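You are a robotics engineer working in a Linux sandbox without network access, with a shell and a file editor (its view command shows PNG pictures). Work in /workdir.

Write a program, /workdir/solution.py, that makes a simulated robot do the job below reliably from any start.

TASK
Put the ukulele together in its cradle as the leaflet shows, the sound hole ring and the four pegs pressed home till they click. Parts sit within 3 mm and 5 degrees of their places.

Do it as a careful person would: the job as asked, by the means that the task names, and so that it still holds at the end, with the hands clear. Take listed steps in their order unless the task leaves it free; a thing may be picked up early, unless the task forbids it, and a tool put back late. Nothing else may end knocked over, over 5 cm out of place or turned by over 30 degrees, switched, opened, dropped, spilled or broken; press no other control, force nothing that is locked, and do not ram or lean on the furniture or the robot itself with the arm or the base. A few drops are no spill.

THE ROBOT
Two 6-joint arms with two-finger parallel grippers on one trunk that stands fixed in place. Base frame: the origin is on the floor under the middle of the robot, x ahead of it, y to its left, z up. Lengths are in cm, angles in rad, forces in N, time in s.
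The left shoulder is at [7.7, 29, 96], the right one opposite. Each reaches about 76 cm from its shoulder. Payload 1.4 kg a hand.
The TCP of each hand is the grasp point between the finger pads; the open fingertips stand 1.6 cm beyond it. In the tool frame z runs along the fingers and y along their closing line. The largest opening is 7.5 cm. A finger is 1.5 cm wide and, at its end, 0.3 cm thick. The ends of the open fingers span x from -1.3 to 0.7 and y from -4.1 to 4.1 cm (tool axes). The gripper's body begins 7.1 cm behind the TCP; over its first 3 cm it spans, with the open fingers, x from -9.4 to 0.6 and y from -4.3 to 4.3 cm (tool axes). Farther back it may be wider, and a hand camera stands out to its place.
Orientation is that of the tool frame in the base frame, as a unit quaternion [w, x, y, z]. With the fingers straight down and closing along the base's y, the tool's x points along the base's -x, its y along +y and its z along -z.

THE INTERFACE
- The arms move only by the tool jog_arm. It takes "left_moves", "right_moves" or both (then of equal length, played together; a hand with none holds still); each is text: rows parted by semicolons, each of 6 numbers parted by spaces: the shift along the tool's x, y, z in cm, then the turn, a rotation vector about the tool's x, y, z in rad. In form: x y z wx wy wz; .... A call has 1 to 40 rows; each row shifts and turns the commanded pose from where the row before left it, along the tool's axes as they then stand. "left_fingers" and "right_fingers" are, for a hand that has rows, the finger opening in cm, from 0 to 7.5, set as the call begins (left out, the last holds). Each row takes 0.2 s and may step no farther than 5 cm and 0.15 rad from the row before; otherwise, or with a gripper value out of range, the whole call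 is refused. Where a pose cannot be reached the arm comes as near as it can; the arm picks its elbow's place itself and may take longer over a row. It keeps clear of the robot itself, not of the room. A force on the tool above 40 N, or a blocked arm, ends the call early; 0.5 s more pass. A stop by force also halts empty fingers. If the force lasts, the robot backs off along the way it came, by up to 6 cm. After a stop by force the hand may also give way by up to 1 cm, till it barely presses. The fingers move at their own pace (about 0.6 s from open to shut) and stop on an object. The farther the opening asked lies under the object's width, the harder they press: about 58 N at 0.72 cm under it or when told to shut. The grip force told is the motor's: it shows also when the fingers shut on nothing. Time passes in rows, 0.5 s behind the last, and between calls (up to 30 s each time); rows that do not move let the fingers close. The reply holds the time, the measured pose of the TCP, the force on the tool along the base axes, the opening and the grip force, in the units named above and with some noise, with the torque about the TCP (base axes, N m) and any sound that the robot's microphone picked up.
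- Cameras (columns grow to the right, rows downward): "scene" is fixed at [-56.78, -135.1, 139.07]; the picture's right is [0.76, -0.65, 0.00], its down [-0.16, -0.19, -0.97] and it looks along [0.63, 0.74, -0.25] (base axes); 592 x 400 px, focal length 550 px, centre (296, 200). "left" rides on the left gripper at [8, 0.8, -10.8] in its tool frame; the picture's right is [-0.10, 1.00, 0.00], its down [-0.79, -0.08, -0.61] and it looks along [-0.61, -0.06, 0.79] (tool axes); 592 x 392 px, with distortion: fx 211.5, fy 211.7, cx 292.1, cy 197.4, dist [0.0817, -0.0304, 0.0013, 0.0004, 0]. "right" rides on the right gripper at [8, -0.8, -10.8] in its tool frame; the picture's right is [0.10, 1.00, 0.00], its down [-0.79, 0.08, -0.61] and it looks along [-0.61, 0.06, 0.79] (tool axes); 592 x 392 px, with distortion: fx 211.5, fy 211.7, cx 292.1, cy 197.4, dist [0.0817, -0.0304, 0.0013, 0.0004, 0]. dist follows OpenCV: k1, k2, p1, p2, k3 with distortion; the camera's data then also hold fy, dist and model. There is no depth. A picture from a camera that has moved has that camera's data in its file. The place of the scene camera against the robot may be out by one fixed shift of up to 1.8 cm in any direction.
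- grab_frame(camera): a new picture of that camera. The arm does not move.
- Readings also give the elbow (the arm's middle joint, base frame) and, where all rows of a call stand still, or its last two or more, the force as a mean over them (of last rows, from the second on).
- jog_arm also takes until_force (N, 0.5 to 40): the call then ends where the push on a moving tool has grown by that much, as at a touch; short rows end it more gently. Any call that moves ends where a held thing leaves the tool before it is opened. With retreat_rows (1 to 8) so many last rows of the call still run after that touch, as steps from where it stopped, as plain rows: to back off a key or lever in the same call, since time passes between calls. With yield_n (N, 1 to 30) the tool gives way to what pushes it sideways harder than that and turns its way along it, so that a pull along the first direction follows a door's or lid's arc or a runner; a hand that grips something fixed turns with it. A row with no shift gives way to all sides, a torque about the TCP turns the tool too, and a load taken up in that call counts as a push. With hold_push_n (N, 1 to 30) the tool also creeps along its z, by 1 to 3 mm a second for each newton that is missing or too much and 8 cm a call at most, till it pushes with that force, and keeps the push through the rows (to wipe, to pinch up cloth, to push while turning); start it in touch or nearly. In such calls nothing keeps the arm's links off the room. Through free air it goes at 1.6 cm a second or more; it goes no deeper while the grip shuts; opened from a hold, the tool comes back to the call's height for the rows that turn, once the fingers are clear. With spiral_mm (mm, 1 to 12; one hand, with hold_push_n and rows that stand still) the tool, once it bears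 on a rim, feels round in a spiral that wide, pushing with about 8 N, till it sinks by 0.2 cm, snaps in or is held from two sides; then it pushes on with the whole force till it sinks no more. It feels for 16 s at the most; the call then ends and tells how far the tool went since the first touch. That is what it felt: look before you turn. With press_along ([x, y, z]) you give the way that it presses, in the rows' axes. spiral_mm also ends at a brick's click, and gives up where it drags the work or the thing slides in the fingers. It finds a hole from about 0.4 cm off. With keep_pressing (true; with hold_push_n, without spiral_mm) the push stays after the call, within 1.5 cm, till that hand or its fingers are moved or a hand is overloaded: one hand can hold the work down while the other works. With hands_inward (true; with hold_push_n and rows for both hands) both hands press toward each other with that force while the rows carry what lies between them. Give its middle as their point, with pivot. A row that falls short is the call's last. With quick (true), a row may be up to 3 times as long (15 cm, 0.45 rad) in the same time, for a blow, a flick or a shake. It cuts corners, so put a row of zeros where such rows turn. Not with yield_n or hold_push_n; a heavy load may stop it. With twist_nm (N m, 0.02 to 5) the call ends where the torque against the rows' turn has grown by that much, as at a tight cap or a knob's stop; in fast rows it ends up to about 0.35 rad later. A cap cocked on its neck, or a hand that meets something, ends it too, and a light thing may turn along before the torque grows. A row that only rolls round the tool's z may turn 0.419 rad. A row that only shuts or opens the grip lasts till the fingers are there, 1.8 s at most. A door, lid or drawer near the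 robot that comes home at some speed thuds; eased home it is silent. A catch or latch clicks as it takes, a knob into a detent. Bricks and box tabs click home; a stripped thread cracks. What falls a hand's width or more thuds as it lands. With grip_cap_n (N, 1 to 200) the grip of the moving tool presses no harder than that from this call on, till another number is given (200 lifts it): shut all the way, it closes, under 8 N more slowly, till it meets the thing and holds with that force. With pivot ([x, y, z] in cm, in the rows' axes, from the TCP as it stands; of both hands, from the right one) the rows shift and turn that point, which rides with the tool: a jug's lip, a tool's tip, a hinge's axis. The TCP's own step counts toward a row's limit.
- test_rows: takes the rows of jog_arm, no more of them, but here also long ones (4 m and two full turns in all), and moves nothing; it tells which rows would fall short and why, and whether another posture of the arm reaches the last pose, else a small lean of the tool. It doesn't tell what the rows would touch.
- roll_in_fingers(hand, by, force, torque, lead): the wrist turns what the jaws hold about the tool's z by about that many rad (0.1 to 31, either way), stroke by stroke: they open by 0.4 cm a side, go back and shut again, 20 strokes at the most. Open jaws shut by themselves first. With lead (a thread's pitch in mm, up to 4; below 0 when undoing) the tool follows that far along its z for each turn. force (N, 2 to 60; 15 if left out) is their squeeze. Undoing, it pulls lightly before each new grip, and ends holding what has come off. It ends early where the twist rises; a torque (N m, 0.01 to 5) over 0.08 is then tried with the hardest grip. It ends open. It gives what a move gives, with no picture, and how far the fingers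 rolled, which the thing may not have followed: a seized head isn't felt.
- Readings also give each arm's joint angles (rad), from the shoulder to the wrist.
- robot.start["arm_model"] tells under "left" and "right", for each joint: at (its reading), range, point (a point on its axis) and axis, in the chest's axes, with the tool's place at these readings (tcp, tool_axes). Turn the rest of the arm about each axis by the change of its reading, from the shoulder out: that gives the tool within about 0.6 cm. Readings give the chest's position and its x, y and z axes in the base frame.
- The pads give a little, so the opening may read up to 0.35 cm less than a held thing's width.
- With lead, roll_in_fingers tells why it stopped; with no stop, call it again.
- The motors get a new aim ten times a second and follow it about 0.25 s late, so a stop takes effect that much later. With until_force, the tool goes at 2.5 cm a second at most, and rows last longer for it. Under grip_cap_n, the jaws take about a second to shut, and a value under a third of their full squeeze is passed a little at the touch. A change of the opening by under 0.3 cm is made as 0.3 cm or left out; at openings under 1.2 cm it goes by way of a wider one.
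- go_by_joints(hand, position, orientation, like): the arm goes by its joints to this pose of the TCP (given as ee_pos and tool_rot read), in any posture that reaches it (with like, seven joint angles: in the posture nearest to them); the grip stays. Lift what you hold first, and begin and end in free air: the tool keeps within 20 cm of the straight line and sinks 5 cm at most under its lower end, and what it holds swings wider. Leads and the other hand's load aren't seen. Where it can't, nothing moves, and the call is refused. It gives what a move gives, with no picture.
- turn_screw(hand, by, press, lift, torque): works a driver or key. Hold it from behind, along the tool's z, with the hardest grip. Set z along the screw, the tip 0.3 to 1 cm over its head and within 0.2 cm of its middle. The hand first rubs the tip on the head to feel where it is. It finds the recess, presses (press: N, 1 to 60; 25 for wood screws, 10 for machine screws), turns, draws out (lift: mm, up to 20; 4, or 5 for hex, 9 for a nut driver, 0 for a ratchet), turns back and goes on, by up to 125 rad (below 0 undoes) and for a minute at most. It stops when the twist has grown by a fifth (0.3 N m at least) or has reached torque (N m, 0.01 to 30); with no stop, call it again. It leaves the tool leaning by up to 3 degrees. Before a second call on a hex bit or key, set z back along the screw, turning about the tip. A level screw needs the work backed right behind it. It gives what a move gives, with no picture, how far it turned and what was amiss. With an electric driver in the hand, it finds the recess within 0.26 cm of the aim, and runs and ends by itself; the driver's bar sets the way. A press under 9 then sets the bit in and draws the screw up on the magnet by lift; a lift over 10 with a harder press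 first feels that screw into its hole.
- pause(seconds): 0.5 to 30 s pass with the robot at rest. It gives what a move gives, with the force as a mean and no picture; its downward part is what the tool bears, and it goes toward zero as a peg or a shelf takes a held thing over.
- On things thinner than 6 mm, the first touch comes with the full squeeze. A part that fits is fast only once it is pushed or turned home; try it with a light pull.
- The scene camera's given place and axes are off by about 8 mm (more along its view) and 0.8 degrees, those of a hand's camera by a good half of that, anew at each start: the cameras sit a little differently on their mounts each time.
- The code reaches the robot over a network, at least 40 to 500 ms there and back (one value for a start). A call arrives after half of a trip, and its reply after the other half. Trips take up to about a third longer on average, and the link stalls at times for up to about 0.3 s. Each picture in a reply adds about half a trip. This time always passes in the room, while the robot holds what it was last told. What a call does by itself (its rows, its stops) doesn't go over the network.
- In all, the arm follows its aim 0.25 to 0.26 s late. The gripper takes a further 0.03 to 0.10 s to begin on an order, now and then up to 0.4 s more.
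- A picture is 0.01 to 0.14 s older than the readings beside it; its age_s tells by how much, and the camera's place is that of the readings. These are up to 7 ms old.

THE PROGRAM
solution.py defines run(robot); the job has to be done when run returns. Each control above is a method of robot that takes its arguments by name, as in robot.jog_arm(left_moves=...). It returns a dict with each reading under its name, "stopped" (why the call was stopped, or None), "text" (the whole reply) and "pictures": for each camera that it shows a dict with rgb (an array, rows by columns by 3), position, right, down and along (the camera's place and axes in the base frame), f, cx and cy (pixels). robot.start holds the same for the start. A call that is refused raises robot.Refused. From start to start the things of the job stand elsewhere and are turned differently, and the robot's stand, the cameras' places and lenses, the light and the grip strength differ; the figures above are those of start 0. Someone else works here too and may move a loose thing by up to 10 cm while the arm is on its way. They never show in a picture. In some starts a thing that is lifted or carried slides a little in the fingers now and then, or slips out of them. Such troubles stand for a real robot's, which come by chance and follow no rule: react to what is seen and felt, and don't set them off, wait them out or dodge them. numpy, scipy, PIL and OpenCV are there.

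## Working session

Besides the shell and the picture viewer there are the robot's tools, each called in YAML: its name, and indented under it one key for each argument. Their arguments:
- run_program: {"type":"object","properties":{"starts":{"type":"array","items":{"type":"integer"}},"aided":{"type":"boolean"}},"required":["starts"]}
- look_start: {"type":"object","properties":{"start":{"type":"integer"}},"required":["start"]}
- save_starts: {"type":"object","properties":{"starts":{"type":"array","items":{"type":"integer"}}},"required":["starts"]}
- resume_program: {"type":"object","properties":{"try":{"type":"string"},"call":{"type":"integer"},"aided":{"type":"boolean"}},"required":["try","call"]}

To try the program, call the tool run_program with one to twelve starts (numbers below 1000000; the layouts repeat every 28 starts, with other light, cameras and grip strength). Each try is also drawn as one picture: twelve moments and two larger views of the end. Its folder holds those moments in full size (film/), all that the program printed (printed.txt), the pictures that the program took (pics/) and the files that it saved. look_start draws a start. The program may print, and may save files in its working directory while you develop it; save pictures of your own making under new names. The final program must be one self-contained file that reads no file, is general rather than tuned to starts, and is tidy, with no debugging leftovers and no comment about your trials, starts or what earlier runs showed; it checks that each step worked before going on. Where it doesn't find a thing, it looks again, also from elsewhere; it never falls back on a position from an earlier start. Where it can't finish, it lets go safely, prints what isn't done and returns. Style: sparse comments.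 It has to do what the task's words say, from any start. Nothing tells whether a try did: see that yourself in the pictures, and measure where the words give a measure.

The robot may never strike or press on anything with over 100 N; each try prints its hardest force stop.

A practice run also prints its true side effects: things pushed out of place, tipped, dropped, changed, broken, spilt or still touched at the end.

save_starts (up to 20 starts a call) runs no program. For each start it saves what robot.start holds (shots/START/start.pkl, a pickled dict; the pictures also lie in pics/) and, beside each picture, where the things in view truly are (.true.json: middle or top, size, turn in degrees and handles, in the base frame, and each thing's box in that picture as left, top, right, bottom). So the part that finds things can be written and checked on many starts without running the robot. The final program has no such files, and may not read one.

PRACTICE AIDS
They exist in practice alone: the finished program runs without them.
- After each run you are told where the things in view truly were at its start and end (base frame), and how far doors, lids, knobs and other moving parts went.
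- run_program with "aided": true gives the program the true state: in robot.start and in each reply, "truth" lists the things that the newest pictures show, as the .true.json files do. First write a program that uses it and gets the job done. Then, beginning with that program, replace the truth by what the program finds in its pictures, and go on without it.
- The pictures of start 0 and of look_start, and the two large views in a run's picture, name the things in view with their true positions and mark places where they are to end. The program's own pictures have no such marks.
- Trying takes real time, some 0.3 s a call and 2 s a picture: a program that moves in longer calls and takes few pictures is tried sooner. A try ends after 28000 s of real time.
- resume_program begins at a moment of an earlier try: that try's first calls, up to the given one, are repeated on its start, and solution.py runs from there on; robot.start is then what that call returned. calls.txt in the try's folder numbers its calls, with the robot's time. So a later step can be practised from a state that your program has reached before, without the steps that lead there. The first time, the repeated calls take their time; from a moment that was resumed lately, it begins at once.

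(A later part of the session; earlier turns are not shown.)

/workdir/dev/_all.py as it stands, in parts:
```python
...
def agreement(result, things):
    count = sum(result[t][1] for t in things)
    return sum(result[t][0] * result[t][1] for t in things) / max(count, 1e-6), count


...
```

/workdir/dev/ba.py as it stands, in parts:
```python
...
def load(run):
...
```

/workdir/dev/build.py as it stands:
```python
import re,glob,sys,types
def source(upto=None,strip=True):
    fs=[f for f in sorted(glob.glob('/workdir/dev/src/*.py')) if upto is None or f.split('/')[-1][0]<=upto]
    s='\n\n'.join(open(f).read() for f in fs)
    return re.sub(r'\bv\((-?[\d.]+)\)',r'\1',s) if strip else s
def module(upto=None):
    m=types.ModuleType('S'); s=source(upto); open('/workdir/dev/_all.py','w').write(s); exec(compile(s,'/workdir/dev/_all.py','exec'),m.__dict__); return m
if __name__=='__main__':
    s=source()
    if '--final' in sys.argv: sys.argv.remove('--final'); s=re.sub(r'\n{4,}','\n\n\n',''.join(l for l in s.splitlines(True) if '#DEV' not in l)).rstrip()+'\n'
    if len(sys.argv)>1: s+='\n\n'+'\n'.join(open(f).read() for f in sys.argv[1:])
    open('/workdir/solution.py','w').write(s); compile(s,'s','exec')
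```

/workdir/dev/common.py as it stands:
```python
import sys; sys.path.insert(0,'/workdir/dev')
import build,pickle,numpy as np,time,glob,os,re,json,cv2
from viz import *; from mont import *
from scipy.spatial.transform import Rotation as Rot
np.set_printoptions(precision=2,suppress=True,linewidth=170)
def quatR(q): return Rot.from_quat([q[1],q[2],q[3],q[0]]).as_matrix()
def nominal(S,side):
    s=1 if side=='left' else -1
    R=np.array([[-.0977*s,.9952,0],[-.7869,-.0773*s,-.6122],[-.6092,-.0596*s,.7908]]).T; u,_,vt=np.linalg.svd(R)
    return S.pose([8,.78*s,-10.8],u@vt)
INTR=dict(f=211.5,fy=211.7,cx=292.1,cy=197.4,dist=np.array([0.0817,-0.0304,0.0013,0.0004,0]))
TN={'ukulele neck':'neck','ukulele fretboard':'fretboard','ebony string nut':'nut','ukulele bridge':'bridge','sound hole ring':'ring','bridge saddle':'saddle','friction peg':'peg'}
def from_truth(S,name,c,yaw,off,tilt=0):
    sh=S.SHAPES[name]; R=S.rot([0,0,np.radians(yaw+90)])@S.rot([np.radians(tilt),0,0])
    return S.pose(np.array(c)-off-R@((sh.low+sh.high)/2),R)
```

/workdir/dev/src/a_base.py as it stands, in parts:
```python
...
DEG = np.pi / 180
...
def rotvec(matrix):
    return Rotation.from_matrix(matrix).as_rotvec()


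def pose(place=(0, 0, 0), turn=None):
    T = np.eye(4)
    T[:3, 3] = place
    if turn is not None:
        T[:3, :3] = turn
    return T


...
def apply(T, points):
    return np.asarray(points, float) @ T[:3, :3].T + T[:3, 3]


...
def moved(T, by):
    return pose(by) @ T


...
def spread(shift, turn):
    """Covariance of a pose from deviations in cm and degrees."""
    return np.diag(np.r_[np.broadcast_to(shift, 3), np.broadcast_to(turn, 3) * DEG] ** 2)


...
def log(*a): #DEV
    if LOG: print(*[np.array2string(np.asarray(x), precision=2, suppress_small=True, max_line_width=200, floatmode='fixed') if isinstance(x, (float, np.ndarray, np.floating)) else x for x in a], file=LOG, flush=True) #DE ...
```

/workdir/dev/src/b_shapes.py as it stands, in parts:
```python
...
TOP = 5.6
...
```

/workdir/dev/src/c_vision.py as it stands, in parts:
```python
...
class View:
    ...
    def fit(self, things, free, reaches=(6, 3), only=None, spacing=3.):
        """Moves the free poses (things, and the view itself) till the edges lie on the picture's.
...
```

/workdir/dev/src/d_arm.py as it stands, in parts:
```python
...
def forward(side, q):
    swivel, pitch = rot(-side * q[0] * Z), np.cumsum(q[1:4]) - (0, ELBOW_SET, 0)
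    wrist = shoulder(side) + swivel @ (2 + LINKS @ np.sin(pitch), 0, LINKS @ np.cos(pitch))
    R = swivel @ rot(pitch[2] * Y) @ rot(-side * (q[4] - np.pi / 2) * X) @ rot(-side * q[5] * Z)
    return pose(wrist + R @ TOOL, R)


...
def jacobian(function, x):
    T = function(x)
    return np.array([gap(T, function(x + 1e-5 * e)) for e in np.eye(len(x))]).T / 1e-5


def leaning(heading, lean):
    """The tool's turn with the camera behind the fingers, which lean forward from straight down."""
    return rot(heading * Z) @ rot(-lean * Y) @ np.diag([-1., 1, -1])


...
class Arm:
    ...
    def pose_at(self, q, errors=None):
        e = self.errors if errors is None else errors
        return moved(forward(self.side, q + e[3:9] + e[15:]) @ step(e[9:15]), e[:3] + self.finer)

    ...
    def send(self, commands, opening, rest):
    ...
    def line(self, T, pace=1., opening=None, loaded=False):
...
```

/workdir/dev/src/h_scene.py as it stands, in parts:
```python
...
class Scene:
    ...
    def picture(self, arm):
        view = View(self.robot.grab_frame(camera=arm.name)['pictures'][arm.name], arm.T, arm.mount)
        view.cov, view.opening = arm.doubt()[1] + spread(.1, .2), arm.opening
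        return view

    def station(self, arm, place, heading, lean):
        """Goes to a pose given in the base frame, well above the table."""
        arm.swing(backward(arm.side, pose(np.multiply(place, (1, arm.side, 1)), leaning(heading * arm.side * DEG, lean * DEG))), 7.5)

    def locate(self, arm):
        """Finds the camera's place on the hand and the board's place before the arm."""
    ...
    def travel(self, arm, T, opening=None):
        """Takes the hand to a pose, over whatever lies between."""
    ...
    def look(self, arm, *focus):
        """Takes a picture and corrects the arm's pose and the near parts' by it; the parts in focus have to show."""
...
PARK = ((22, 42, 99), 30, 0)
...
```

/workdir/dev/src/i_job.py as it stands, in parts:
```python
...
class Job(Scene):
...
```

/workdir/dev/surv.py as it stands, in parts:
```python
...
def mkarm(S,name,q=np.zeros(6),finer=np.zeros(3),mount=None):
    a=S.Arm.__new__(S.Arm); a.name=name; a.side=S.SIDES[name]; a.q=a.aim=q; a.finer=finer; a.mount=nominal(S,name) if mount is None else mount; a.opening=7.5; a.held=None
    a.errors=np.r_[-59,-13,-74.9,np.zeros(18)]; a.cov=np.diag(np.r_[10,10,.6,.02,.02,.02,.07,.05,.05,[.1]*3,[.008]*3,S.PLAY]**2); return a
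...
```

```bash
cd /workdir; ls runs/018_start4; cat dev/viz.py dev/mont.py dev/layouts.py; python dev/layouts.py; cat runs/018_start4/printed.txt | head -30
```

```text
calls.txt
film
film.png
log.txt
o001.jpg
o002.jpg
o003.jpg
o004.jpg
o005.jpg
o006.jpg
o007.jpg
o008.jpg
o009.jpg
pics
printed.txt
solution.py
import numpy as np, cv2
def overlay(S,view,things,scale=3,box=None,flip=True,spacing=2.):
    line=view.outline(things,spacing); im=cv2.resize(view.rgb.astype(np.uint8),None,fx=scale,fy=scale,interpolation=cv2.INTER_CUBIC)[:,:,::-1].copy()
    if len(line['u']):
        place,st=view.matches(line,3); ok=((abs(place)<1.2)&(st>.12)).any(1)
        for p,o in zip((view.pixels(line['u'])+.5)*scale-.5,ok): cv2.circle(im,(int(p[0]*16),int(p[1]*16)),14,(0,255,0) if o else (255,0,255),-1,cv2.LINE_AA,4)
    if flip: im=im[::-1,::-1]
    if box: im=im[int(box[1]*scale):int(box[3]*scale),int(box[0]*scale):int(box[2]*scale)]
    return im.copy()
import sys, cv2, numpy as np
def mont(files, out, cols=3, scale=1.0, labels=None):
    ims=[cv2.imread(f) if isinstance(f,str) else f for f in files]
    ims=[cv2.resize(i,None,fx=scale,fy=scale,interpolation=cv2.INTER_CUBIC if scale>1 else cv2.INTER_AREA) for i in ims]
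    h=max(i.shape[0] for i in ims); w=max(i.shape[1] for i in ims)
    rows=(len(ims)+cols-1)//cols
    M=np.zeros((rows*h,cols*w,3),np.uint8)
    for k,i in enumerate(ims):
        r,c=divmod(k,cols); M[r*h:r*h+i.shape[0],c*w:c*w+i.shape[1]]=i
        l=labels[k] if labels else str(k)
        cv2.putText(M,l,(c*w+4,r*h+16),cv2.FONT_HERSHEY_SIMPLEX,0.5,(0,255,255),1)
    cv2.imwrite(out,M)
if __name__=='__main__':
    mont(sys.argv[4:],sys.argv[1],int(sys.argv[2]),float(sys.argv[3]),[f.split('/')[-1][:-4] for f in sys.argv[4:]])
def crop(f,x0,y0,x1,y1,s): return cv2.resize(cv2.imread(f)[y0:y1,x0:x1],None,fx=s,fy=s,interpolation=cv2.INTER_CUBIC)
import glob,json,numpy as np
def layouts():
    L={}
    for f in glob.glob('/workdir/shots/*/pics/*.true.json'):
        s=int(f.split('/')[3])%28
        for t in json.load(open(f))['things']: L.setdefault(s,{}).setdefault(t['name'],t)
    for s,T in L.items(): T['off']=np.array(T['ukulele fretboard']['centre'])-(-18,12,1.1) if 'ukulele fretboard' in T else np.array(T['ukulele work board']['centre'])-(-6.5,-14,2)
    return L
if __name__=='__main__':
    for s,T in sorted(layouts().items()):
        o=T['off']; print('%2d (%3d,%3d)'%(s,round(o[0]-58),round(o[1]-13)),*['%s %s'%(n.split()[-1][:2],'(%5.1f,%5.1f,%4.1f) %4d %2d|'%(*(T[n]['centre']-o),T[n]['yaw'],T[n]['tilt']) if n in T else ' '*26+'|') for n in('ukulele neck','ukulele bridge','sound hole ring','bridge saddle')], T.get('ukulele kit leaflet',{}).get('yaw',''))
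 0 (  5,  0) ne (-22.9,-34.1, 0.8)  -84  3| br (-18.4, -2.8, 0.5)  -71  0| ri (-10.5, 18.2, 0.5)  -17  0| sa                           | 
 1 (  0,  0) ne (-16.5,-32.2, 2.3)  -90  0| br (-20.9,-11.7, 0.5)  152  0| ri ( -2.0, 26.3, 0.5)  -36 25| sa (  4.0, 16.3, 0.5)   18  0| 
 2 (  0,  0) ne (-16.5,-32.2, 2.3)  -90  0| br ( -7.4,-21.7, 0.5)  -41  0| ri ( -9.9, 26.8, 0.3) -110 20| sa                           | 
 3 (  0, -5) ne (-16.5,-32.2, 2.3)  -90  0| br (-10.0,-32.5, 0.5) -168  0| ri ( -3.4, 27.3, 0.2) -153 16| sa                           | 
 4 (  0,  5) ne (-16.5,-32.2, 2.3)  -90  0| br (-17.6, -9.7, 0.5)  -95  0| ri ( -0.2, 25.5, 0.5)  -87  0| sa ( 12.4, 23.8,-0.4)  -60  0| 
 5 (  0, 10) ne (-16.5,-32.2, 2.3)  -90  0| br (-15.8, -9.4, 0.5) -176  0| ri (  0.0, 25.6, 0.5)   84  0| sa (  9.0, 17.4, 0.5)   57  0| 
 6 (  0, -5) ne (-16.5,-32.2, 2.3)  -90  0| br ( -6.2,-27.5, 0.5)  150  0| ri (-14.7, -3.4, 0.5)   98  0| sa                           | 
 7 (  5,  5) ne (-16.5,-32.2, 2.3)  -90  0| br ( -3.5,-18.4, 0.5)   11  0| ri ( -3.6, 25.9, 0.5) -155  0| sa                           | 
 8 (  0,  5) ne (-16.5,-32.2, 2.3)  -90  0| br (-23.2, -1.3, 0.3)  -93 13| ri ( -6.5, 26.7, 0.3)   55 21| sa                           | 
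 9 (  0, 10) ne (-16.5,-32.2, 2.3)  -90  0| br (-22.9, -8.1, 0.4)  125 14| ri (-11.0, 20.5, 0.5)  -90  0| sa (  0.6, 24.5, 0.5)  146  0| 
10 (  5,  0) ne (-16.5,-32.2, 2.3)  -90  0| br (-19.1, -7.7, 0.5)   67  0| ri (-10.2, 23.9, 0.5)    7  0| sa (  4.0, 20.5, 1.3)  -90  0| 
11 (  5,  5) ne (-21.1,-16.1, 0.8)   76  3| br ( -6.1,-29.9, 0.5)  -45  0| ri (-11.0, 20.5, 0.5)  -90  0| sa ( -1.1, 17.8, 0.5)   61  0| 
12 (  0,-10) ne (-16.5,-32.2, 2.3)  -90  0| br ( -5.4,-20.1, 0.5)  -99  0| ri (-11.0, 20.5, 0.5)  -90  0| sa (  5.0, 23.3, 0.5)  -54  0| 
13 (-10, 10) ne ( -7.4,-30.2, 1.3)  -27  5| br (-21.3, -4.5, 0.5)   11  0| ri (-10.3, 18.2, 0.5)   74  0| sa (  1.8, 18.2, 0.5)   61  0| -83.0
14 ( 10,  5) ne (-16.5,-32.2, 2.3)  -90  0| br (-24.0, -5.5,-0.4)  177  0| ri (-11.0, 20.5, 0.5)  -90  0| sa (  5.1, 24.5, 0.5)   59  0| 
15 (  0,  0) ne (-20.1,-50.9, 0.9) -109  7| br ( -3.9,-30.2, 0.5) -108  0| ri ( -8.1, 25.8, 0.5)  173  0| sa (  7.7, 23.2, 0.5)  -65  0| 
16 (  0,-10) ne ( -5.1,-22.8, 1.3) -152  5| br (-12.5, 11.2, 0.5)   16  0| ri ( -2.2, 25.7, 0.5)  178  0| sa (  9.4, 23.5, 0.5)   93  0| 
17 (  0, 10) ne (-21.2,-26.6, 1.3)   87  5| br (-12.6,-15.8, 0.5) -101  0| ri (-11.0, 20.5, 0.5)  -90  0| sa                           | 
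18 (  5, -5) ne (-16.5,-32.2, 2.3)  -90  0| br (-23.4,  4.2, 0.1) -178 27| ri (-11.0, 26.5, 0.4) -165 23| sa                           | 
19 ( -5,  5) ne ( -5.4,-22.9, 1.3) -168  5| br (-14.1, -9.1, 0.5)  175  0| ri ( -4.9, 25.8, 0.5)  162  0| sa ( 13.6,  7.7,-0.4)  -15  0| 
20 (  0,  0) ne (-16.5,-32.2, 2.3)  -90  0| br ( -5.9,-23.6, 0.5)  -17  0| ri (-11.0, 25.8, 0.5)   18  0| sa                           | 
21 (  0,  5) ne (-16.5,-32.2, 2.3)  -90  0| br ( -9.3,-18.6, 0.5)   37  0| ri ( -2.6, 26.5, 0.4)  -60 22| sa (  2.5, 18.3, 0.5)  -70  0| 
22 ( 10,  0) ne (-23.0,-30.0, 0.8)  -84  3| br (-11.7, -0.4, 0.5) -166  0| ri ( -8.6, 27.0, 0.2)   52 18| sa (  8.8, 21.3, 0.5)   21  0| 
23 (  0,-10) ne (-16.7,-42.2, 1.4)  -90  7| br (-14.8, -1.8, 0.5)  -89  0| ri (-11.0, 20.5, 0.5)  -90  0| sa                           | 
24 (  0,  0) ne (-16.5,-32.2, 2.3)  -90  0| br ( -6.0,-26.0, 0.5)   39  0| ri (-11.0, 20.5, 0.5)  -90  0| sa ( -1.3, 22.4, 0.5)  -85  0| 
25 (  0,  0) ne (-16.5,-32.2, 2.3)  -90  0| br (-22.0,-12.5, 0.5) -166  0| ri (  0.8, 26.2, 0.5)  -22 27| sa (  7.0, 23.3, 0.5) -136  0| 
26 (  0,  0) ne (-16.5,-32.2, 2.3)  -90  0| br ( -9.0,-25.6, 0.5)  165  0| ri (  0.2, 26.3, 0.5)  -48 25| sa ( 11.1, 14.2,-0.4)    1  0| 
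27 (  0,  0) ne (-16.5,-32.2, 2.3)  -90  0| br ( -6.0,-21.2, 0.5)  159  0| ri (-10.3, 27.2, 0.2)  129 17| sa                           | 
Traceback (most recent call last):
  File "solution.py", line 1532, in run
    if seat.kind in ('bridge','saddle'): job.fit_part(job.named(seat.kind),seat)
                                         ~~~~~~~~~~~~^^^^^^^^^^^^^^^^^^^^^^^^^^^
  File "solution.py", line 1511, in fit_part
    raise Trouble('no grasp')
<run_path>.Trouble: no grasp
```

View /workdir/runs/018_start4/o008.jpg

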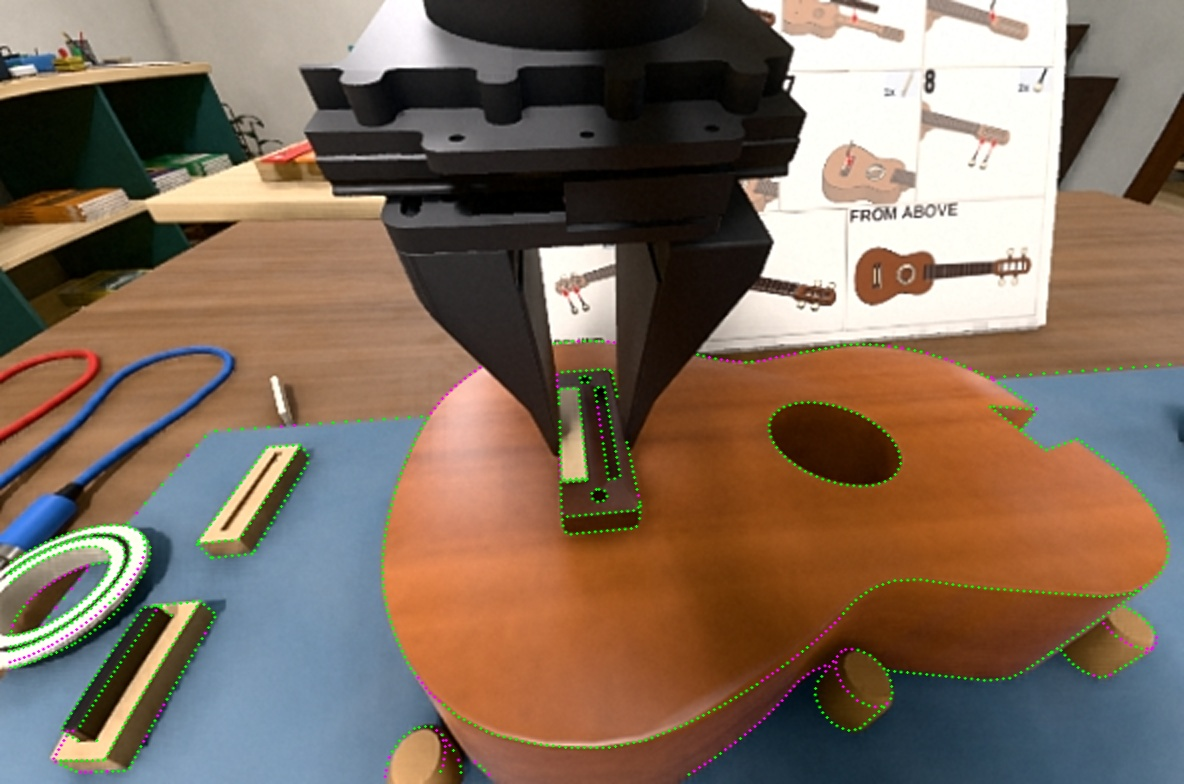

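View /workdir/runs/018_start4/o002.jpg

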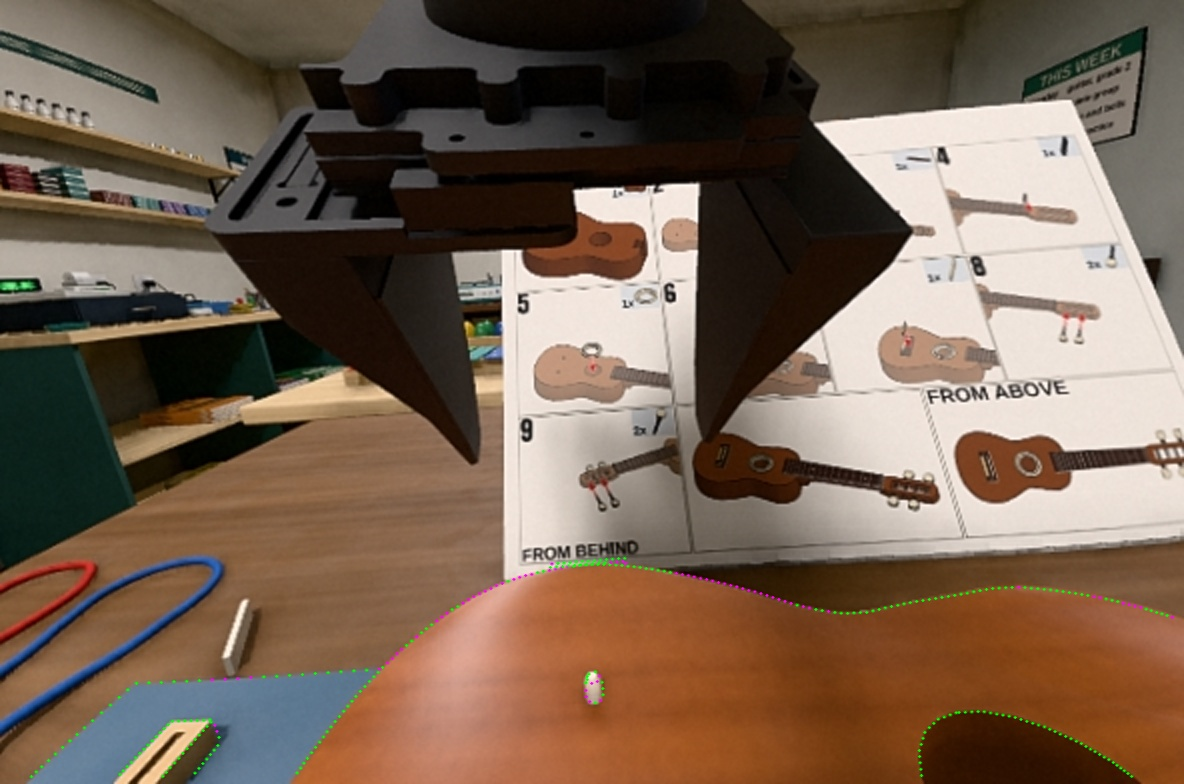

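```bash
cd /workdir; cat > dev/run_c.py <<'E'
def run(robot):
    import traceback
    job=Job(robot); arm=job.arms[0]
    try:
        for a in job.arms: job.station(a,*PARK)
        job.locate(arm)
        T=pose((0,1,TOP+1.55+2.2),leaning(-.35,35*DEG))
        job.travel(arm,T,0); job.look(arm); job.look(arm)
        things=job.things(arm); keep=arm.errors.copy()
        def shot(tag):
            v=job.picture(arm); T0=v.T; v.cov=spread(.5,1); r=v.fit(things,[v],(10,6,3,2),job.fixtures)
            tip=(0,.0,1.5)
            log(tag,'cmd',apply(arm.pose_at(arm.aim),tip),'read',apply(T0,tip),'seen-read',apply(v.T,tip)-apply(T0,tip),rotvec(v.T[:3,:3]@T0[:3,:3].T)/DEG,'%.2f'%agreement(r,job.fixtures)[0])
        shot('0'); shot('0'); T=arm.T
        for d in (.4,.8,1.2,1.6,2,2.4,2.8,3.2,3.8,4.5,3.5,2.5,2,1.5,1,.5,0,1,0):
            arm.line(moved(T,-d*Z),loaded=True); shot('%.1f'%d)
    except Exception: print(traceback.format_exc()[-600:])
E
python dev/build.py dev/run_c.py
```

```text
(no output)
```

run_program:
  starts: [4]

```text
start 4: the program ran to its end; ended at 48 s after 47 calls; force stops 0; side effects: none; picture: runs/019_start4/film.png
truly, at the start (base frame, cm): ukulele neck middle [41.5, -14.2, 77.2], turned -90.0 degrees; ukulele fretboard middle [40.0, 30.0, 76.0], turned -90.0 degrees; ebony string nut middle [54.5, 38.5, 76.2], turned -90.0 degrees; ukulele bridge middle [40.4, 8.3, 75.4], turned -95.0 degrees; bridge saddle middle [70.4, 41.8, 74.5], turned -60.0 degrees; sound hole ring middle [57.8, 43.5, 75.4], turned -87.0 degrees; friction peg middle [51.3, -30.0, 76.5], turned 0.0 degrees; friction peg middle [55.5, -30.0, 76.5], turned 0.0 degrees; friction peg middle [59.7, -30.0, 76.5], turned 0.0 degrees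; friction peg middle [63.9, -30.0, 76.5], turned 0.0 degrees; blue patch plug middle [60.5, 48.2, 74.7], turned -90.0 degrees; blue patch plug middle [60.5, 52.4, 74.7], turned -90.0 degrees; yellow patch plug middle [60.5, -44.4, 74.7], turned -90.0 degrees; green patch plug middle [60.5, -48.6, 74.7], turned -90.0 degrees; yellow patch plug middle [60.5, -40.2, 74.7], turned -90.0 degrees; red patch plug middle [60.5, 56.6, 74.7], turned -90.0 degrees
truly, at the end (base frame, cm): ukulele neck middle [41.5, -14.2, 77.2], turned -90.0 degrees; ukulele fretboard middle [40.0, 30.0, 76.0], turned -90.0 degrees; ukulele bridge middle [40.4, 8.3, 75.4], turned -95.0 degrees; bridge saddle middle [70.4, 41.8, 74.5], turned -60.0 degrees; friction peg middle [51.3, -30.0, 76.5], turned 0.0 degrees; friction peg middle [55.5, -30.0, 76.5], turned 0.0 degrees; friction peg middle [59.7, -30.0, 76.5], turned 0.0 degrees; friction peg middle [63.9, -30.0, 76.5], turned 0.0 degrees; ukulele body middle [58.0, 18.0, 78.0], turned -90.0 degrees; ukulele work board middle [51.5, 4.0, 76.9], turned -90.0 degrees; ukulele kit leaflet middle [83.2, 8.3, 87.3], turned -89.0 degrees; blue pedal lead middle [71.4, 50.3, 74.3]; red pedal lead middle [71.4, 58.7, 74.3]
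```

```bash
cd /workdir; cat $(ls -d runs/* | tail -1)/log.txt
```

```text
located left [-58.09 -17.65 -74.89] [-0.09  0.02  0.01  0.24 -0.96  1.05]
travel left (np.int64(4), 0, 0) [0.00 1.00 9.35]
look left 0.81 587 [ 0.04  0.25  0.13 -0.26  0.63  0.12]
  snap 1
look left 0.81 589 [-0.01 -0.00 -0.01 -0.01 -0.06  0.02]
  snap 2
0 cmd [0.75 0.79 8.11] read [0.75 0.79 8.11] seen-read [ 0.01 -0.00 -0.00] [-0.00  0.05  0.01] 0.82
0 cmd [0.75 0.79 8.11] read [0.75 0.79 8.11] seen-read [ 0.02 -0.00 -0.02] [-0.01  0.25  0.01] 0.84
0.4 cmd [0.79 0.78 7.74] read [1.10 0.78 8.16] seen-read [-0.02 -0.06  0.00] [-0.03 -0.11 -0.05] 0.84
0.8 cmd [0.78 0.80 7.33] read [1.04 0.80 7.55] seen-read [-0.00 -0.06 -0.03] [-0.06  0.25 -0.06] 0.83
1.2 cmd [0.71 0.83 6.90] read [0.90 0.80 7.18] seen-read [ 0.03 -0.04 -0.02] [-0.06  0.20 -0.02] 0.82
1.6 cmd [0.79 0.78 6.58] read [0.98 0.78 6.92] seen-read [ 0.00 -0.04 -0.04] [-0.05  0.06 -0.05] 0.83
2.0 cmd [0.75 0.81 5.97] read [0.86 0.82 6.34] seen-read [-0.02 -0.06  0.01] [-0.01  0.07 -0.08] 0.83
2.4 cmd [0.75 0.76 5.76] read [0.87 0.78 6.08] seen-read [-0.01 -0.03 -0.01] [-0.02  0.10 -0.07] 0.83
2.8 cmd [0.77 0.85 5.36] read [1.09 0.85 6.04] seen-read [-0.01 -0.14  0.01] [-0.04  0.19 -0.18] 0.82
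3.2 cmd [0.76 0.77 4.93] read [1.27 0.66 6.01] seen-read [0.03 0.02 0.03] [-0.16  0.30 -0.05] 0.83
3.8 cmd [0.73 0.80 4.21] read [1.51 0.69 5.99] seen-read [-0.01 -0.07  0.08] [ 0.00  0.05 -0.12] 0.82
4.5 cmd [0.76 0.81 3.68] read [1.86 0.64 5.97] seen-read [ 0.01 -0.09  0.11] [-0.06 -0.14 -0.10] 0.81
3.5 cmd [0.70 0.78 4.57] read [1.90 0.61 6.10] seen-read [-0.02 -0.07 -0.02] [-0.02  0.08 -0.10] 0.81
2.5 cmd [0.78 0.81 5.60] read [1.60 0.74 6.14] seen-read [-0.02 -0.14 -0.07] [-0.01  0.14 -0.18] 0.80
2.0 cmd [0.75 0.79 6.13] read [1.35 0.73 6.16] seen-read [-0.04 -0.08 -0.10] [-0.00  0.35 -0.13] 0.82
1.5 cmd [0.78 0.75 6.63] read [0.85 0.79 6.15] seen-read [-0.03 -0.06 -0.08] [-0.01  0.06 -0.20] 0.82
1.0 cmd [0.76 0.86 7.12] read [0.79 0.92 6.70] seen-read [-0.04 -0.17 -0.10] [-0.01  0.08 -0.21] 0.82
0.5 cmd [0.70 0.76 7.51] read [0.69 0.84 7.02] seen-read [-0.04 -0.08 -0.10] [ 0.05  0.31 -0.15] 0.82
0.0 cmd [0.75 0.81 8.18] read [0.77 0.89 7.82] seen-read [-0.02 -0.15 -0.10] [-0.00  0.08 -0.18] 0.82
1.0 cmd [0.76 0.69 7.15] read [1.24 0.69 7.88] seen-read [ 0.02 -0.04 -0.01] [-0.12 -0.05 -0.18] 0.83
0.0 cmd [0.78 0.80 8.12] read [0.93 1.00 7.82] seen-read [-0.04 -0.29 -0.09] [-0.06  0.04 -0.41] 0.82
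```

```bash
cd /workdir; cat > dev/run_c.py <<'E'
def run(robot):
    import traceback,pickle
    job=Job(robot); arm=job.arms[0]; data=[]; last={}
    read=arm.read
    def rd(r): last.update(r); read(r)
    arm.read=rd
    try:
        for a in job.arms: job.station(a,*PARK)
        job.locate(arm)
        T=pose((-4,1,TOP+1.55+3.2),leaning(-.35,30*DEG))
        job.travel(arm,T,2); job.look(arm); job.look(arm)
        things=job.things(arm)
        def shot(tag,cmd):
            v=job.picture(arm); v.cov=spread(.5,1); r=v.fit(things,[v],(6,3,2),job.fixtures)
            data.append(dict(tag=tag,cmd=cmd.copy(),q=arm.q,seen=v.T,read=arm.T,errors=arm.errors,finer=arm.finer,**{k:last['left_'+k] for k in('ee_pos','tool_rot','contact_force','wrist_torque')}))
        c=arm.aim+arm.lead
        for k in range(4): arm.send([c],None,2); shot('still',c)
        for j,s in ((0,.004),(1,.007),(4,.007)):
            for d in [1]*4+[-1]*8+[1]*8:
                n=c.copy(); n[j]+=d*s; arm.send([c,n],None,1); c=n; shot('j%d'%j,c)
    except Exception: print(traceback.format_exc()[-600:])
    pickle.dump(data,open('data.pkl','wb'))
E
python dev/build.py dev/run_c.py
```

```text
(no output)
```

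run_program:
  starts: [4]

```text
start 4: the program ran to its end; ended at 120 s after 135 calls; force stops 0; side effects: none; picture: runs/020_start4/film.png
truly, at the start (base frame, cm): ukulele neck middle [41.5, -14.2, 77.2], turned -90.0 degrees; ukulele fretboard middle [40.0, 30.0, 76.0], turned -90.0 degrees; ebony string nut middle [54.5, 38.5, 76.2], turned -90.0 degrees; ukulele bridge middle [40.4, 8.3, 75.4], turned -95.0 degrees; bridge saddle middle [70.4, 41.8, 74.5], turned -60.0 degrees; sound hole ring middle [57.8, 43.5, 75.4], turned -87.0 degrees; friction peg middle [51.3, -30.0, 76.5], turned 0.0 degrees; friction peg middle [55.5, -30.0, 76.5], turned 0.0 degrees; friction peg middle [59.7, -30.0, 76.5], turned 0.0 degrees; friction peg middle [63.9, -30.0, 76.5], turned 0.0 degrees; blue patch plug middle [60.5, 48.2, 74.7], turned -90.0 degrees; blue patch plug middle [60.5, 52.4, 74.7], turned -90.0 degrees; yellow patch plug middle [60.5, -44.4, 74.7], turned -90.0 degrees; green patch plug middle [60.5, -48.6, 74.7], turned -90.0 degrees; yellow patch plug middle [60.5, -40.2, 74.7], turned -90.0 degrees; red patch plug middle [60.5, 56.6, 74.7], turned -90.0 degrees
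truly, at the end (base frame, cm): ukulele neck middle [41.5, -14.2, 77.2], turned -90.0 degrees; ukulele fretboard middle [40.0, 30.0, 76.0], turned -90.0 degrees; ukulele bridge middle [40.4, 8.3, 75.4], turned -95.0 degrees; bridge saddle middle [70.4, 41.8, 74.5], turned -60.0 degrees; friction peg middle [51.3, -30.0, 76.5], turned 0.0 degrees; friction peg middle [55.5, -30.0, 76.5], turned 0.0 degrees; friction peg middle [59.7, -30.0, 76.5], turned 0.0 degrees; friction peg middle [63.9, -30.0, 76.5], turned 0.0 degrees; ukulele body middle [58.0, 18.0, 78.0], turned -90.0 degrees; ukulele work board middle [51.5, 4.0, 76.9], turned -90.0 degrees; ukulele kit leaflet middle [83.2, 8.3, 87.3], turned -89.0 degrees; blue pedal lead middle [71.4, 50.3, 74.3]; red pedal lead middle [71.4, 58.7, 74.3]
```

```bash
cd /workdir/dev; cat > t9.py <<'E'
from surv import *
S=build.module('d'); np.set_printoptions(linewidth=220,suppress=True,precision=1)
D=pickle.load(open(sorted(glob.glob('../runs/*/data.pkl'))[-1],'rb')); a=mkarm(S,'left'); a.errors=D[0]['errors']
print(D[0]['ee_pos'],D[0]['tool_rot'],D[0]['q'])
J=S.jacobian(lambda q:S.forward(1,q),D[0]['q']); R=S.forward(1,D[0]['q'])[:3,:3]
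for d in D:
    tau=J.T@np.r_[R.T@d['contact_force'],100*R.T@d['wrist_torque']]
    tip=(0,0,1.5); f=lambda v,n:' '.join('%*.*f'%(n+3,n-2,x) for x in v)
    print(d['tag'],'c',f((d['cmd']-D[0]['cmd'])[[0,1,4]]*1e3,2),'q',f((d['q']-D[0]['q'])*1e3,2),'tau',f((tau/S.STIFFNESS*1e3),2),'fin',f(d['finer']*10,3),'seen',f(10*(S.apply(d['seen'],tip)-S.apply(D[0]['seen'],tip)),3),'ee',f(10*(np.array(d['ee_pos'])-D[0]['ee_pos']),3))
E
python t9.py | sed 's/  */ /g'
```

```text
[54.23, 18.94, 85.37] [0.256, 0.175, 0.95, -0.035] [ 0.2 0.6 1.5 0.5 1.5 -0.1]
still c 0 0 0 q 0 0 0 0 0 0 tau -1 3 5 31 7 4 fin -0.1 -0.3 0.1 seen 0.0 0.0 0.0 ee 0.0 0.0 0.0
still c 0 0 0 q 0 0 0 0 0 0 tau -3 -2 1 14 10 -0 fin -0.1 -0.4 0.1 seen -0.1 -0.1 0.1 ee 0.0 -0.1 0.0
still c 0 0 0 q 0 0 0 0 0 0 tau -2 5 10 52 3 4 fin 0.0 -0.5 0.1 seen -0.0 -0.3 0.1 ee 0.1 -0.2 0.0
still c 0 0 0 q 0 0 -1 0 0 0 tau -0 1 6 38 -0 3 fin -0.2 -0.5 -0.1 seen 0.2 -0.3 0.1 ee 0.2 -0.3 0.1
j0 c 4 0 0 q 5 -2 0 -9 -4 0 tau -1 -5 -6 -17 3 0 fin 0.3 0.4 -0.4 seen 1.7 -3.1 0.9 ee 1.9 -2.9 1.2
j0 c 8 0 0 q 9 0 -1 -9 -4 0 tau -3 1 4 19 9 -1 fin 0.2 0.5 -0.0 seen 1.3 -4.8 0.8 ee 1.4 -4.7 1.0
j0 c 12 0 0 q 10 0 -1 -9 -4 0 tau -4 2 1 -0 15 0 fin -0.1 0.0 -0.0 seen 1.1 -5.9 0.8 ee 1.0 -5.7 1.0
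j0 c 16 0 0 q 16 0 -1 -9 -5 -3 tau -6 2 5 26 18 -6 fin 0.2 0.4 -0.1 seen 0.6 -8.5 0.7 ee 0.6 -8.2 0.9
j0 c 12 0 0 q 14 0 -1 -9 -5 -3 tau -2 -4 -0 12 2 -2 fin -0.1 0.3 -0.2 seen 0.7 -8.5 0.7 ee 0.6 -7.4 0.8
j0 c 8 0 0 q 10 0 -1 -9 -5 -5 tau 0 1 5 30 -2 1 fin -0.2 -0.5 -0.1 seen 0.6 -8.5 0.7 ee 1.0 -6.2 0.9
j0 c 4 0 0 q 10 0 -1 -9 -5 -5 tau 3 -0 2 14 -9 1 fin -0.1 0.1 -0.1 seen 0.7 -8.3 0.7 ee 1.1 -5.6 0.9
j0 c 0 0 0 q 5 0 -1 -9 -4 -5 tau 0 -4 -4 -12 2 -3 fin -0.2 -0.3 -0.2 seen 1.1 -6.3 0.7 ee 1.6 -3.4 0.8
j0 c -4 0 0 q 0 0 -1 -9 -5 -5 tau -0 -1 3 28 0 6 fin -0.1 -0.2 -0.3 seen 1.9 -3.8 0.7 ee 2.2 -1.0 0.7
j0 c -8 0 0 q -4 0 -1 -9 -5 -7 tau -7 -5 -2 7 19 -3 fin 0.0 -0.7 -0.3 seen 2.2 -2.1 0.7 ee 2.8 0.5 0.7
j0 c -12 0 0 q -7 0 -1 -9 -4 -7 tau 3 -1 1 10 -8 5 fin 0.1 0.3 -0.2 seen 2.6 0.2 0.7 ee 3.2 3.1 0.8
j0 c -16 0 0 q -11 0 -1 -9 -4 -7 tau 3 -6 -8 -34 -10 0 fin 0.0 0.2 -0.2 seen 3.0 2.0 0.7 ee 3.6 5.0 0.8
j0 c -12 0 0 q -9 0 -1 -9 -4 -7 tau -4 2 2 10 11 -7 fin -0.2 -0.4 -0.4 seen 3.0 2.0 0.7 ee 3.2 3.4 0.6
j0 c -8 0 0 q -5 0 -1 -9 -4 -5 tau 0 -1 1 8 -0 3 fin 0.2 0.4 -0.2 seen 2.9 1.9 0.6 ee 3.1 2.2 0.8
j0 c -4 0 0 q -4 0 -1 -9 -4 -7 tau 0 -1 -2 -10 -0 3 fin -0.1 -0.1 -0.4 seen 2.9 1.0 0.5 ee 2.7 1.3 0.6
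j0 c 0 0 0 q -2 0 -1 -10 -4 -5 tau 1 -1 2 15 -7 5 fin -0.2 -0.1 -0.5 seen 2.7 -0.1 0.6 ee 2.6 0.2 0.6
j0 c 4 0 0 q 3 0 0 -10 -4 -5 tau -3 -6 -6 -23 10 -3 fin 0.3 -0.5 -0.1 seen 2.2 -2.8 0.5 ee 2.2 -2.6 0.7
j0 c 8 0 0 q 9 0 -1 -10 -4 -5 tau -3 4 4 13 8 -4 fin 0.1 0.7 -0.5 seen 1.9 -4.7 0.4 ee 1.7 -4.4 0.6
j0 c 12 0 0 q 12 0 -1 -10 -4 -5 tau -2 -1 2 15 4 3 fin -0.1 -0.3 -0.7 seen 1.3 -7.1 0.4 ee 1.1 -6.8 0.4
j0 c 16 0 0 q 17 2 -1 -10 -4 -5 tau 1 -4 1 18 -6 -2 fin 0.3 -0.5 0.7 seen 0.7 -9.9 0.4 ee 0.7 -9.4 0.8
j1 c 16 7 0 q 17 4 -1 -9 -5 -5 tau -6 0 6 38 19 -8 fin 0.2 -0.1 -0.2 seen 0.0 -9.8 -1.1 ee 0.1 -9.0 -1.1
j1 c 16 14 0 q 17 7 -1 -10 -5 -5 tau -0 1 7 45 0 0 fin 0.2 -0.3 0.4 seen 0.2 -9.8 -2.0 ee 0.0 -9.2 -1.8
j1 c 16 21 0 q 17 19 -5 -5 -4 -5 tau -1 5 11 55 4 -2 fin -0.2 -0.6 -0.3 seen -1.6 -9.4 -7.5 ee -1.5 -9.1 -7.4
j1 c 16 28 0 q 17 23 -5 -5 -5 -5 tau 0 -5 1 24 -0 -1 fin 0.2 -0.3 -0.2 seen -1.9 -9.4 -9.1 ee -1.6 -8.8 -9.2
j1 c 16 21 0 q 19 23 -5 -7 -4 -5 tau -3 -3 0 11 12 -5 fin 0.3 0.2 -0.4 seen -1.4 -9.5 -9.1 ee -1.2 -9.2 -9.2
j1 c 16 14 0 q 17 23 -7 -5 -5 -5 tau 1 10 8 22 -4 6 fin -0.2 -0.3 -0.6 seen -1.7 -9.6 -9.1 ee -1.3 -9.0 -9.0
j1 c 16 7 0 q 19 23 -7 -7 -4 -5 tau -3 1 -2 -15 9 -3 fin 0.4 0.1 0.2 seen -0.8 -9.8 -8.5 ee -0.5 -9.5 -8.0
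j1 c 16 0 0 q 17 21 -5 -14 -4 -5 tau -7 1 -5 -38 20 -5 fin -0.0 -0.3 -0.4 seen 0.4 -10.0 -8.5 ee 0.5 -9.2 -7.7
j1 c 16 -7 0 q 17 21 -5 -7 -4 -5 tau -1 3 -6 -49 3 -2 fin 0.1 0.0 0.5 seen -1.2 -9.7 -8.6 ee -1.0 -8.5 -7.4
j1 c 16 -14 0 q 19 11 -7 -9 -4 -5 tau -5 1 -3 -24 10 -3 fin 0.4 0.4 0.4 seen 1.1 -10.3 -2.7 ee 1.3 -9.6 -1.9
j1 c 16 -21 0 q 19 5 -8 -7 -4 -5 tau -2 5 1 -11 6 -0 fin 0.2 0.5 -0.8 seen 1.3 -10.4 -0.8 ee 1.5 -9.6 -0.1
j1 c 16 -28 0 q 17 4 -17 4 -4 -5 tau -4 6 3 1 9 -1 fin 0.2 -0.3 -0.0 seen 2.0 -10.7 2.2 ee 2.2 -9.6 3.1
j1 c 16 -21 0 q 17 4 -17 -2 -4 -5 tau 2 -0 -5 -33 -6 -1 fin -0.1 -0.6 0.5 seen 3.2 -10.9 3.1 ee 3.2 -10.2 4.1
j1 c 16 -14 0 q 17 4 -15 -3 -5 -5 tau -2 -2 -6 -35 9 -3 fin 0.5 -0.3 0.7 seen 3.4 -11.0 3.1 ee 3.4 -10.0 3.8
j1 c 16 -7 0 q 17 4 -15 -5 -4 -5 tau 0 -4 -7 -35 -2 2 fin 0.2 -0.3 0.4 seen 3.7 -11.0 3.1 ee 3.6 -9.9 3.7
j1 c 16 0 0 q 17 4 -14 -3 -5 -5 tau -2 -2 -2 0 6 0 fin -0.0 0.4 -0.1 seen 2.5 -10.9 2.4 ee 2.6 -9.2 2.7
j1 c 16 7 0 q 17 5 -12 -7 -5 -5 tau 2 -1 2 18 -5 4 fin -0.2 -0.1 -0.1 seen 2.6 -10.9 1.9 ee 2.6 -9.7 1.9
j1 c 16 14 0 q 17 11 -12 -7 -4 -5 tau -6 -5 -2 2 19 -5 fin -0.3 -0.5 0.2 seen 1.9 -10.7 -0.8 ee 1.9 -9.8 -0.7
j1 c 16 21 0 q 19 21 -12 -7 -4 -5 tau -0 0 5 31 4 -0 fin -0.4 0.1 -0.8 seen 0.5 -10.4 -6.5 ee 0.5 -9.9 -6.5
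j1 c 16 28 0 q 19 26 -12 -2 -4 -5 tau 5 -4 -1 5 -14 -1 fin -0.1 -0.5 -0.3 seen -1.0 -10.6 -9.0 ee -0.9 -10.1 -8.8
j4 c 16 28 7 q 19 26 -12 -3 -4 -5 tau -0 -2 2 18 -1 2 fin 0.0 0.2 -0.4 seen -0.9 -10.6 -9.0 ee -0.5 -9.5 -8.8
j4 c 16 28 14 q 17 26 -12 -3 9 -5 tau 6 -2 -1 -0 -17 8 fin -0.4 -0.5 -0.6 seen -0.5 -9.0 -9.2 ee -0.2 -7.1 -9.0
j4 c 16 28 21 q 19 28 -12 -5 10 -5 tau 1 -2 -2 -1 -5 3 fin 0.1 0.4 0.1 seen -0.1 -8.9 -9.2 ee 0.3 -7.1 -9.1
j4 c 16 28 28 q 19 30 -12 0 19 -5 tau 2 -3 -5 -23 -5 -0 fin 0.3 0.2 0.1 seen -1.2 -7.4 -10.9 ee -0.5 -5.5 -10.4
j4 c 16 28 21 q 19 30 -12 -5 17 -5 tau 3 -9 -9 -31 -7 2 fin -0.1 0.3 -0.1 seen -0.2 -7.6 -10.7 ee 0.2 -6.0 -10.3
j4 c 16 28 14 q 19 30 -10 -7 14 -3 tau 5 -5 -5 -16 -13 5 fin -0.1 -0.1 0.1 seen -0.3 -8.1 -11.0 ee -0.1 -6.9 -10.5
j4 c 16 28 7 q 19 30 -8 -7 9 -5 tau -1 -5 -5 -19 5 -3 fin 0.4 -0.3 0.2 seen -0.9 -8.9 -11.3 ee -0.4 -7.7 -11.1
j4 c 16 28 0 q 21 30 -8 -7 3 -7 tau 1 -3 -4 -19 -2 4 fin 0.5 0.2 0.1 seen -1.0 -9.7 -11.5 ee -0.8 -9.0 -11.1
j4 c 16 28 -7 q 17 30 -8 -5 -11 -7 tau 2 -2 -1 -1 -3 5 fin -0.1 -0.6 0.2 seen -2.1 -12.0 -11.7 ee -1.9 -10.1 -11.2
j4 c 16 28 -14 q 19 30 -8 -5 -11 -5 tau 1 0 5 32 -0 1 fin 0.2 -0.5 0.2 seen -2.2 -12.0 -11.7 ee -1.9 -11.0 -11.2
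j4 c 16 28 -21 q 17 31 -8 -3 -25 -7 tau -3 3 9 49 9 -1 fin 0.7 -0.8 0.6 seen -2.7 -14.2 -11.7 ee -2.3 -12.4 -11.3
j4 c 16 28 -28 q 21 30 -8 -5 -26 -5 tau -2 -1 1 11 6 -3 fin 0.4 0.5 0.2 seen -3.0 -14.6 -11.5 ee -2.6 -13.4 -11.1
j4 c 16 28 -21 q 21 31 -10 -2 -21 -5 tau -1 2 7 41 3 -5 fin 0.0 0.4 -0.3 seen -3.4 -14.0 -11.7 ee -2.9 -12.6 -11.7
j4 c 16 28 -14 q 19 30 -10 -2 -23 -7 tau 2 3 7 36 -6 2 fin 0.0 0.1 -0.6 seen -3.0 -13.9 -11.9 ee -2.6 -12.2 -11.5
j4 c 16 28 -7 q 21 31 -10 -2 -11 -5 tau 5 3 10 57 -16 7 fin 0.2 0.3 -0.1 seen -2.8 -12.2 -11.7 ee -2.3 -11.1 -11.6
j4 c 16 28 0 q 19 31 -10 -2 -11 -5 tau 2 -4 3 36 -11 2 fin 0.1 -0.1 -0.1 seen -2.6 -12.1 -11.8 ee -2.2 -10.6 -11.6
j4 c 16 28 7 q 21 31 -10 -2 0 -5 tau -2 1 4 25 4 -0 fin 0.4 0.2 -0.1 seen -2.2 -10.4 -11.8 ee -1.6 -9.5 -11.6
j4 c 16 28 14 q 19 31 -10 -2 0 -5 tau -0 -4 -2 3 2 -1 fin 0.1 0.3 0.1 seen -2.1 -10.3 -11.9 ee -1.7 -8.4 -11.4
j4 c 16 28 21 q 19 31 -10 -2 10 -5 tau 4 -1 -2 -11 -12 4 fin 0.1 -0.1 -0.2 seen -1.8 -8.7 -11.9 ee -1.3 -7.2 -11.7
j4 c 16 28 28 q 21 31 -10 -2 21 -5 tau -4 -2 3 30 11 -1 fin 0.3 0.4 -0.2 seen -1.4 -7.0 -12.0 ee -0.9 -5.9 -11.7
```

```bash
cd /workdir/dev; ls ../runs/018_start4/pics | head -40; cat common.py; sed -n '30,75p' ../runs/018_start4/calls.txt | cut -c1-150
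```

```text
000_left.json
000_left.png
000_right.json
000_right.png
000_scene.json
000_scene.png
005_left.json
005_left.png
009_right.json
009_right.png
014_left.json
014_left.png
017_left.json
017_left.png
019_left.json
019_left.png
022_left.json
022_left.png
041_left.json
041_left.png
046_left.json
046_left.png
051_left.json
051_left.png
092_left.json
092_left.png
128_left.json
128_left.png
import sys; sys.path.insert(0,'/workdir/dev')
import build,pickle,numpy as np,time,glob,os,re,json,cv2
from viz import *; from mont import *
from scipy.spatial.transform import Rotation as Rot
np.set_printoptions(precision=2,suppress=True,linewidth=170)
def quatR(q): return Rot.from_quat([q[1],q[2],q[3],q[0]]).as_matrix()
def nominal(S,side):
    s=1 if side=='left' else -1
    R=np.array([[-.0977*s,.9952,0],[-.7869,-.0773*s,-.6122],[-.6092,-.0596*s,.7908]]).T; u,_,vt=np.linalg.svd(R)
    return S.pose([8,.78*s,-10.8],u@vt)
INTR=dict(f=211.5,fy=211.7,cx=292.1,cy=197.4,dist=np.array([0.0817,-0.0304,0.0013,0.0004,0]))
TN={'ukulele neck':'neck','ukulele fretboard':'fretboard','ebony string nut':'nut','ukulele bridge':'bridge','sound hole ring':'ring','bridge saddle':'saddle','friction peg':'peg'}
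def from_truth(S,name,c,yaw,off,tilt=0):
    sh=S.SHAPES[name]; R=S.rot([0,0,np.radians(yaw+90)])@S.rot([np.radians(tilt),0,0])
    return S.pose(np.array(c)-off-R@((sh.low+sh.high)/2),R)
30 70.8 s jog_arm
31 72.5 s jog_arm
32 72.8 s grab_frame
33 74.6 s jog_arm
34 78.7 s jog_arm
35 80.1 s jog_arm
36 80.4 s grab_frame
37 82.1 s jog_arm
38 83.3 s jog_arm
39 84.5 s jog_arm
40 84.7 s grab_frame
41 86.2 s jog_arm
42 87.4 s jog_arm
43 88.5 s jog_arm
44 89.7 s jog_arm
45 90.9 s jog_arm
46 92.0 s jog_arm
47 93.2 s jog_arm
48 94.3 s jog_arm
49 95.5 s jog_arm
50 96.7 s jog_arm
51 97.8 s jog_arm
52 99.0 s jog_arm
53 100.2 s jog_arm
54 101.3 s jog_arm
55 102.5 s jog_arm
56 103.7 s jog_arm
57 104.9 s jog_arm
58 106.0 s jog_arm
59 107.2 s jog_arm
60 108.4 s jog_arm
61 109.5 s jog_arm
62 110.7 s jog_arm
63 111.9 s jog_arm
64 113.1 s jog_arm
65 114.4 s jog_arm
66 115.5 s jog_arm
67 116.7 s jog_arm
68 117.9 s jog_arm
69 119.0 s jog_arm
70 120.2 s jog_arm
71 121.4 s jog_arm
72 122.6 s jog_arm
73 123.7 s jog_arm
74 124.9 s jog_arm
75 125.2 s grab_frame
```

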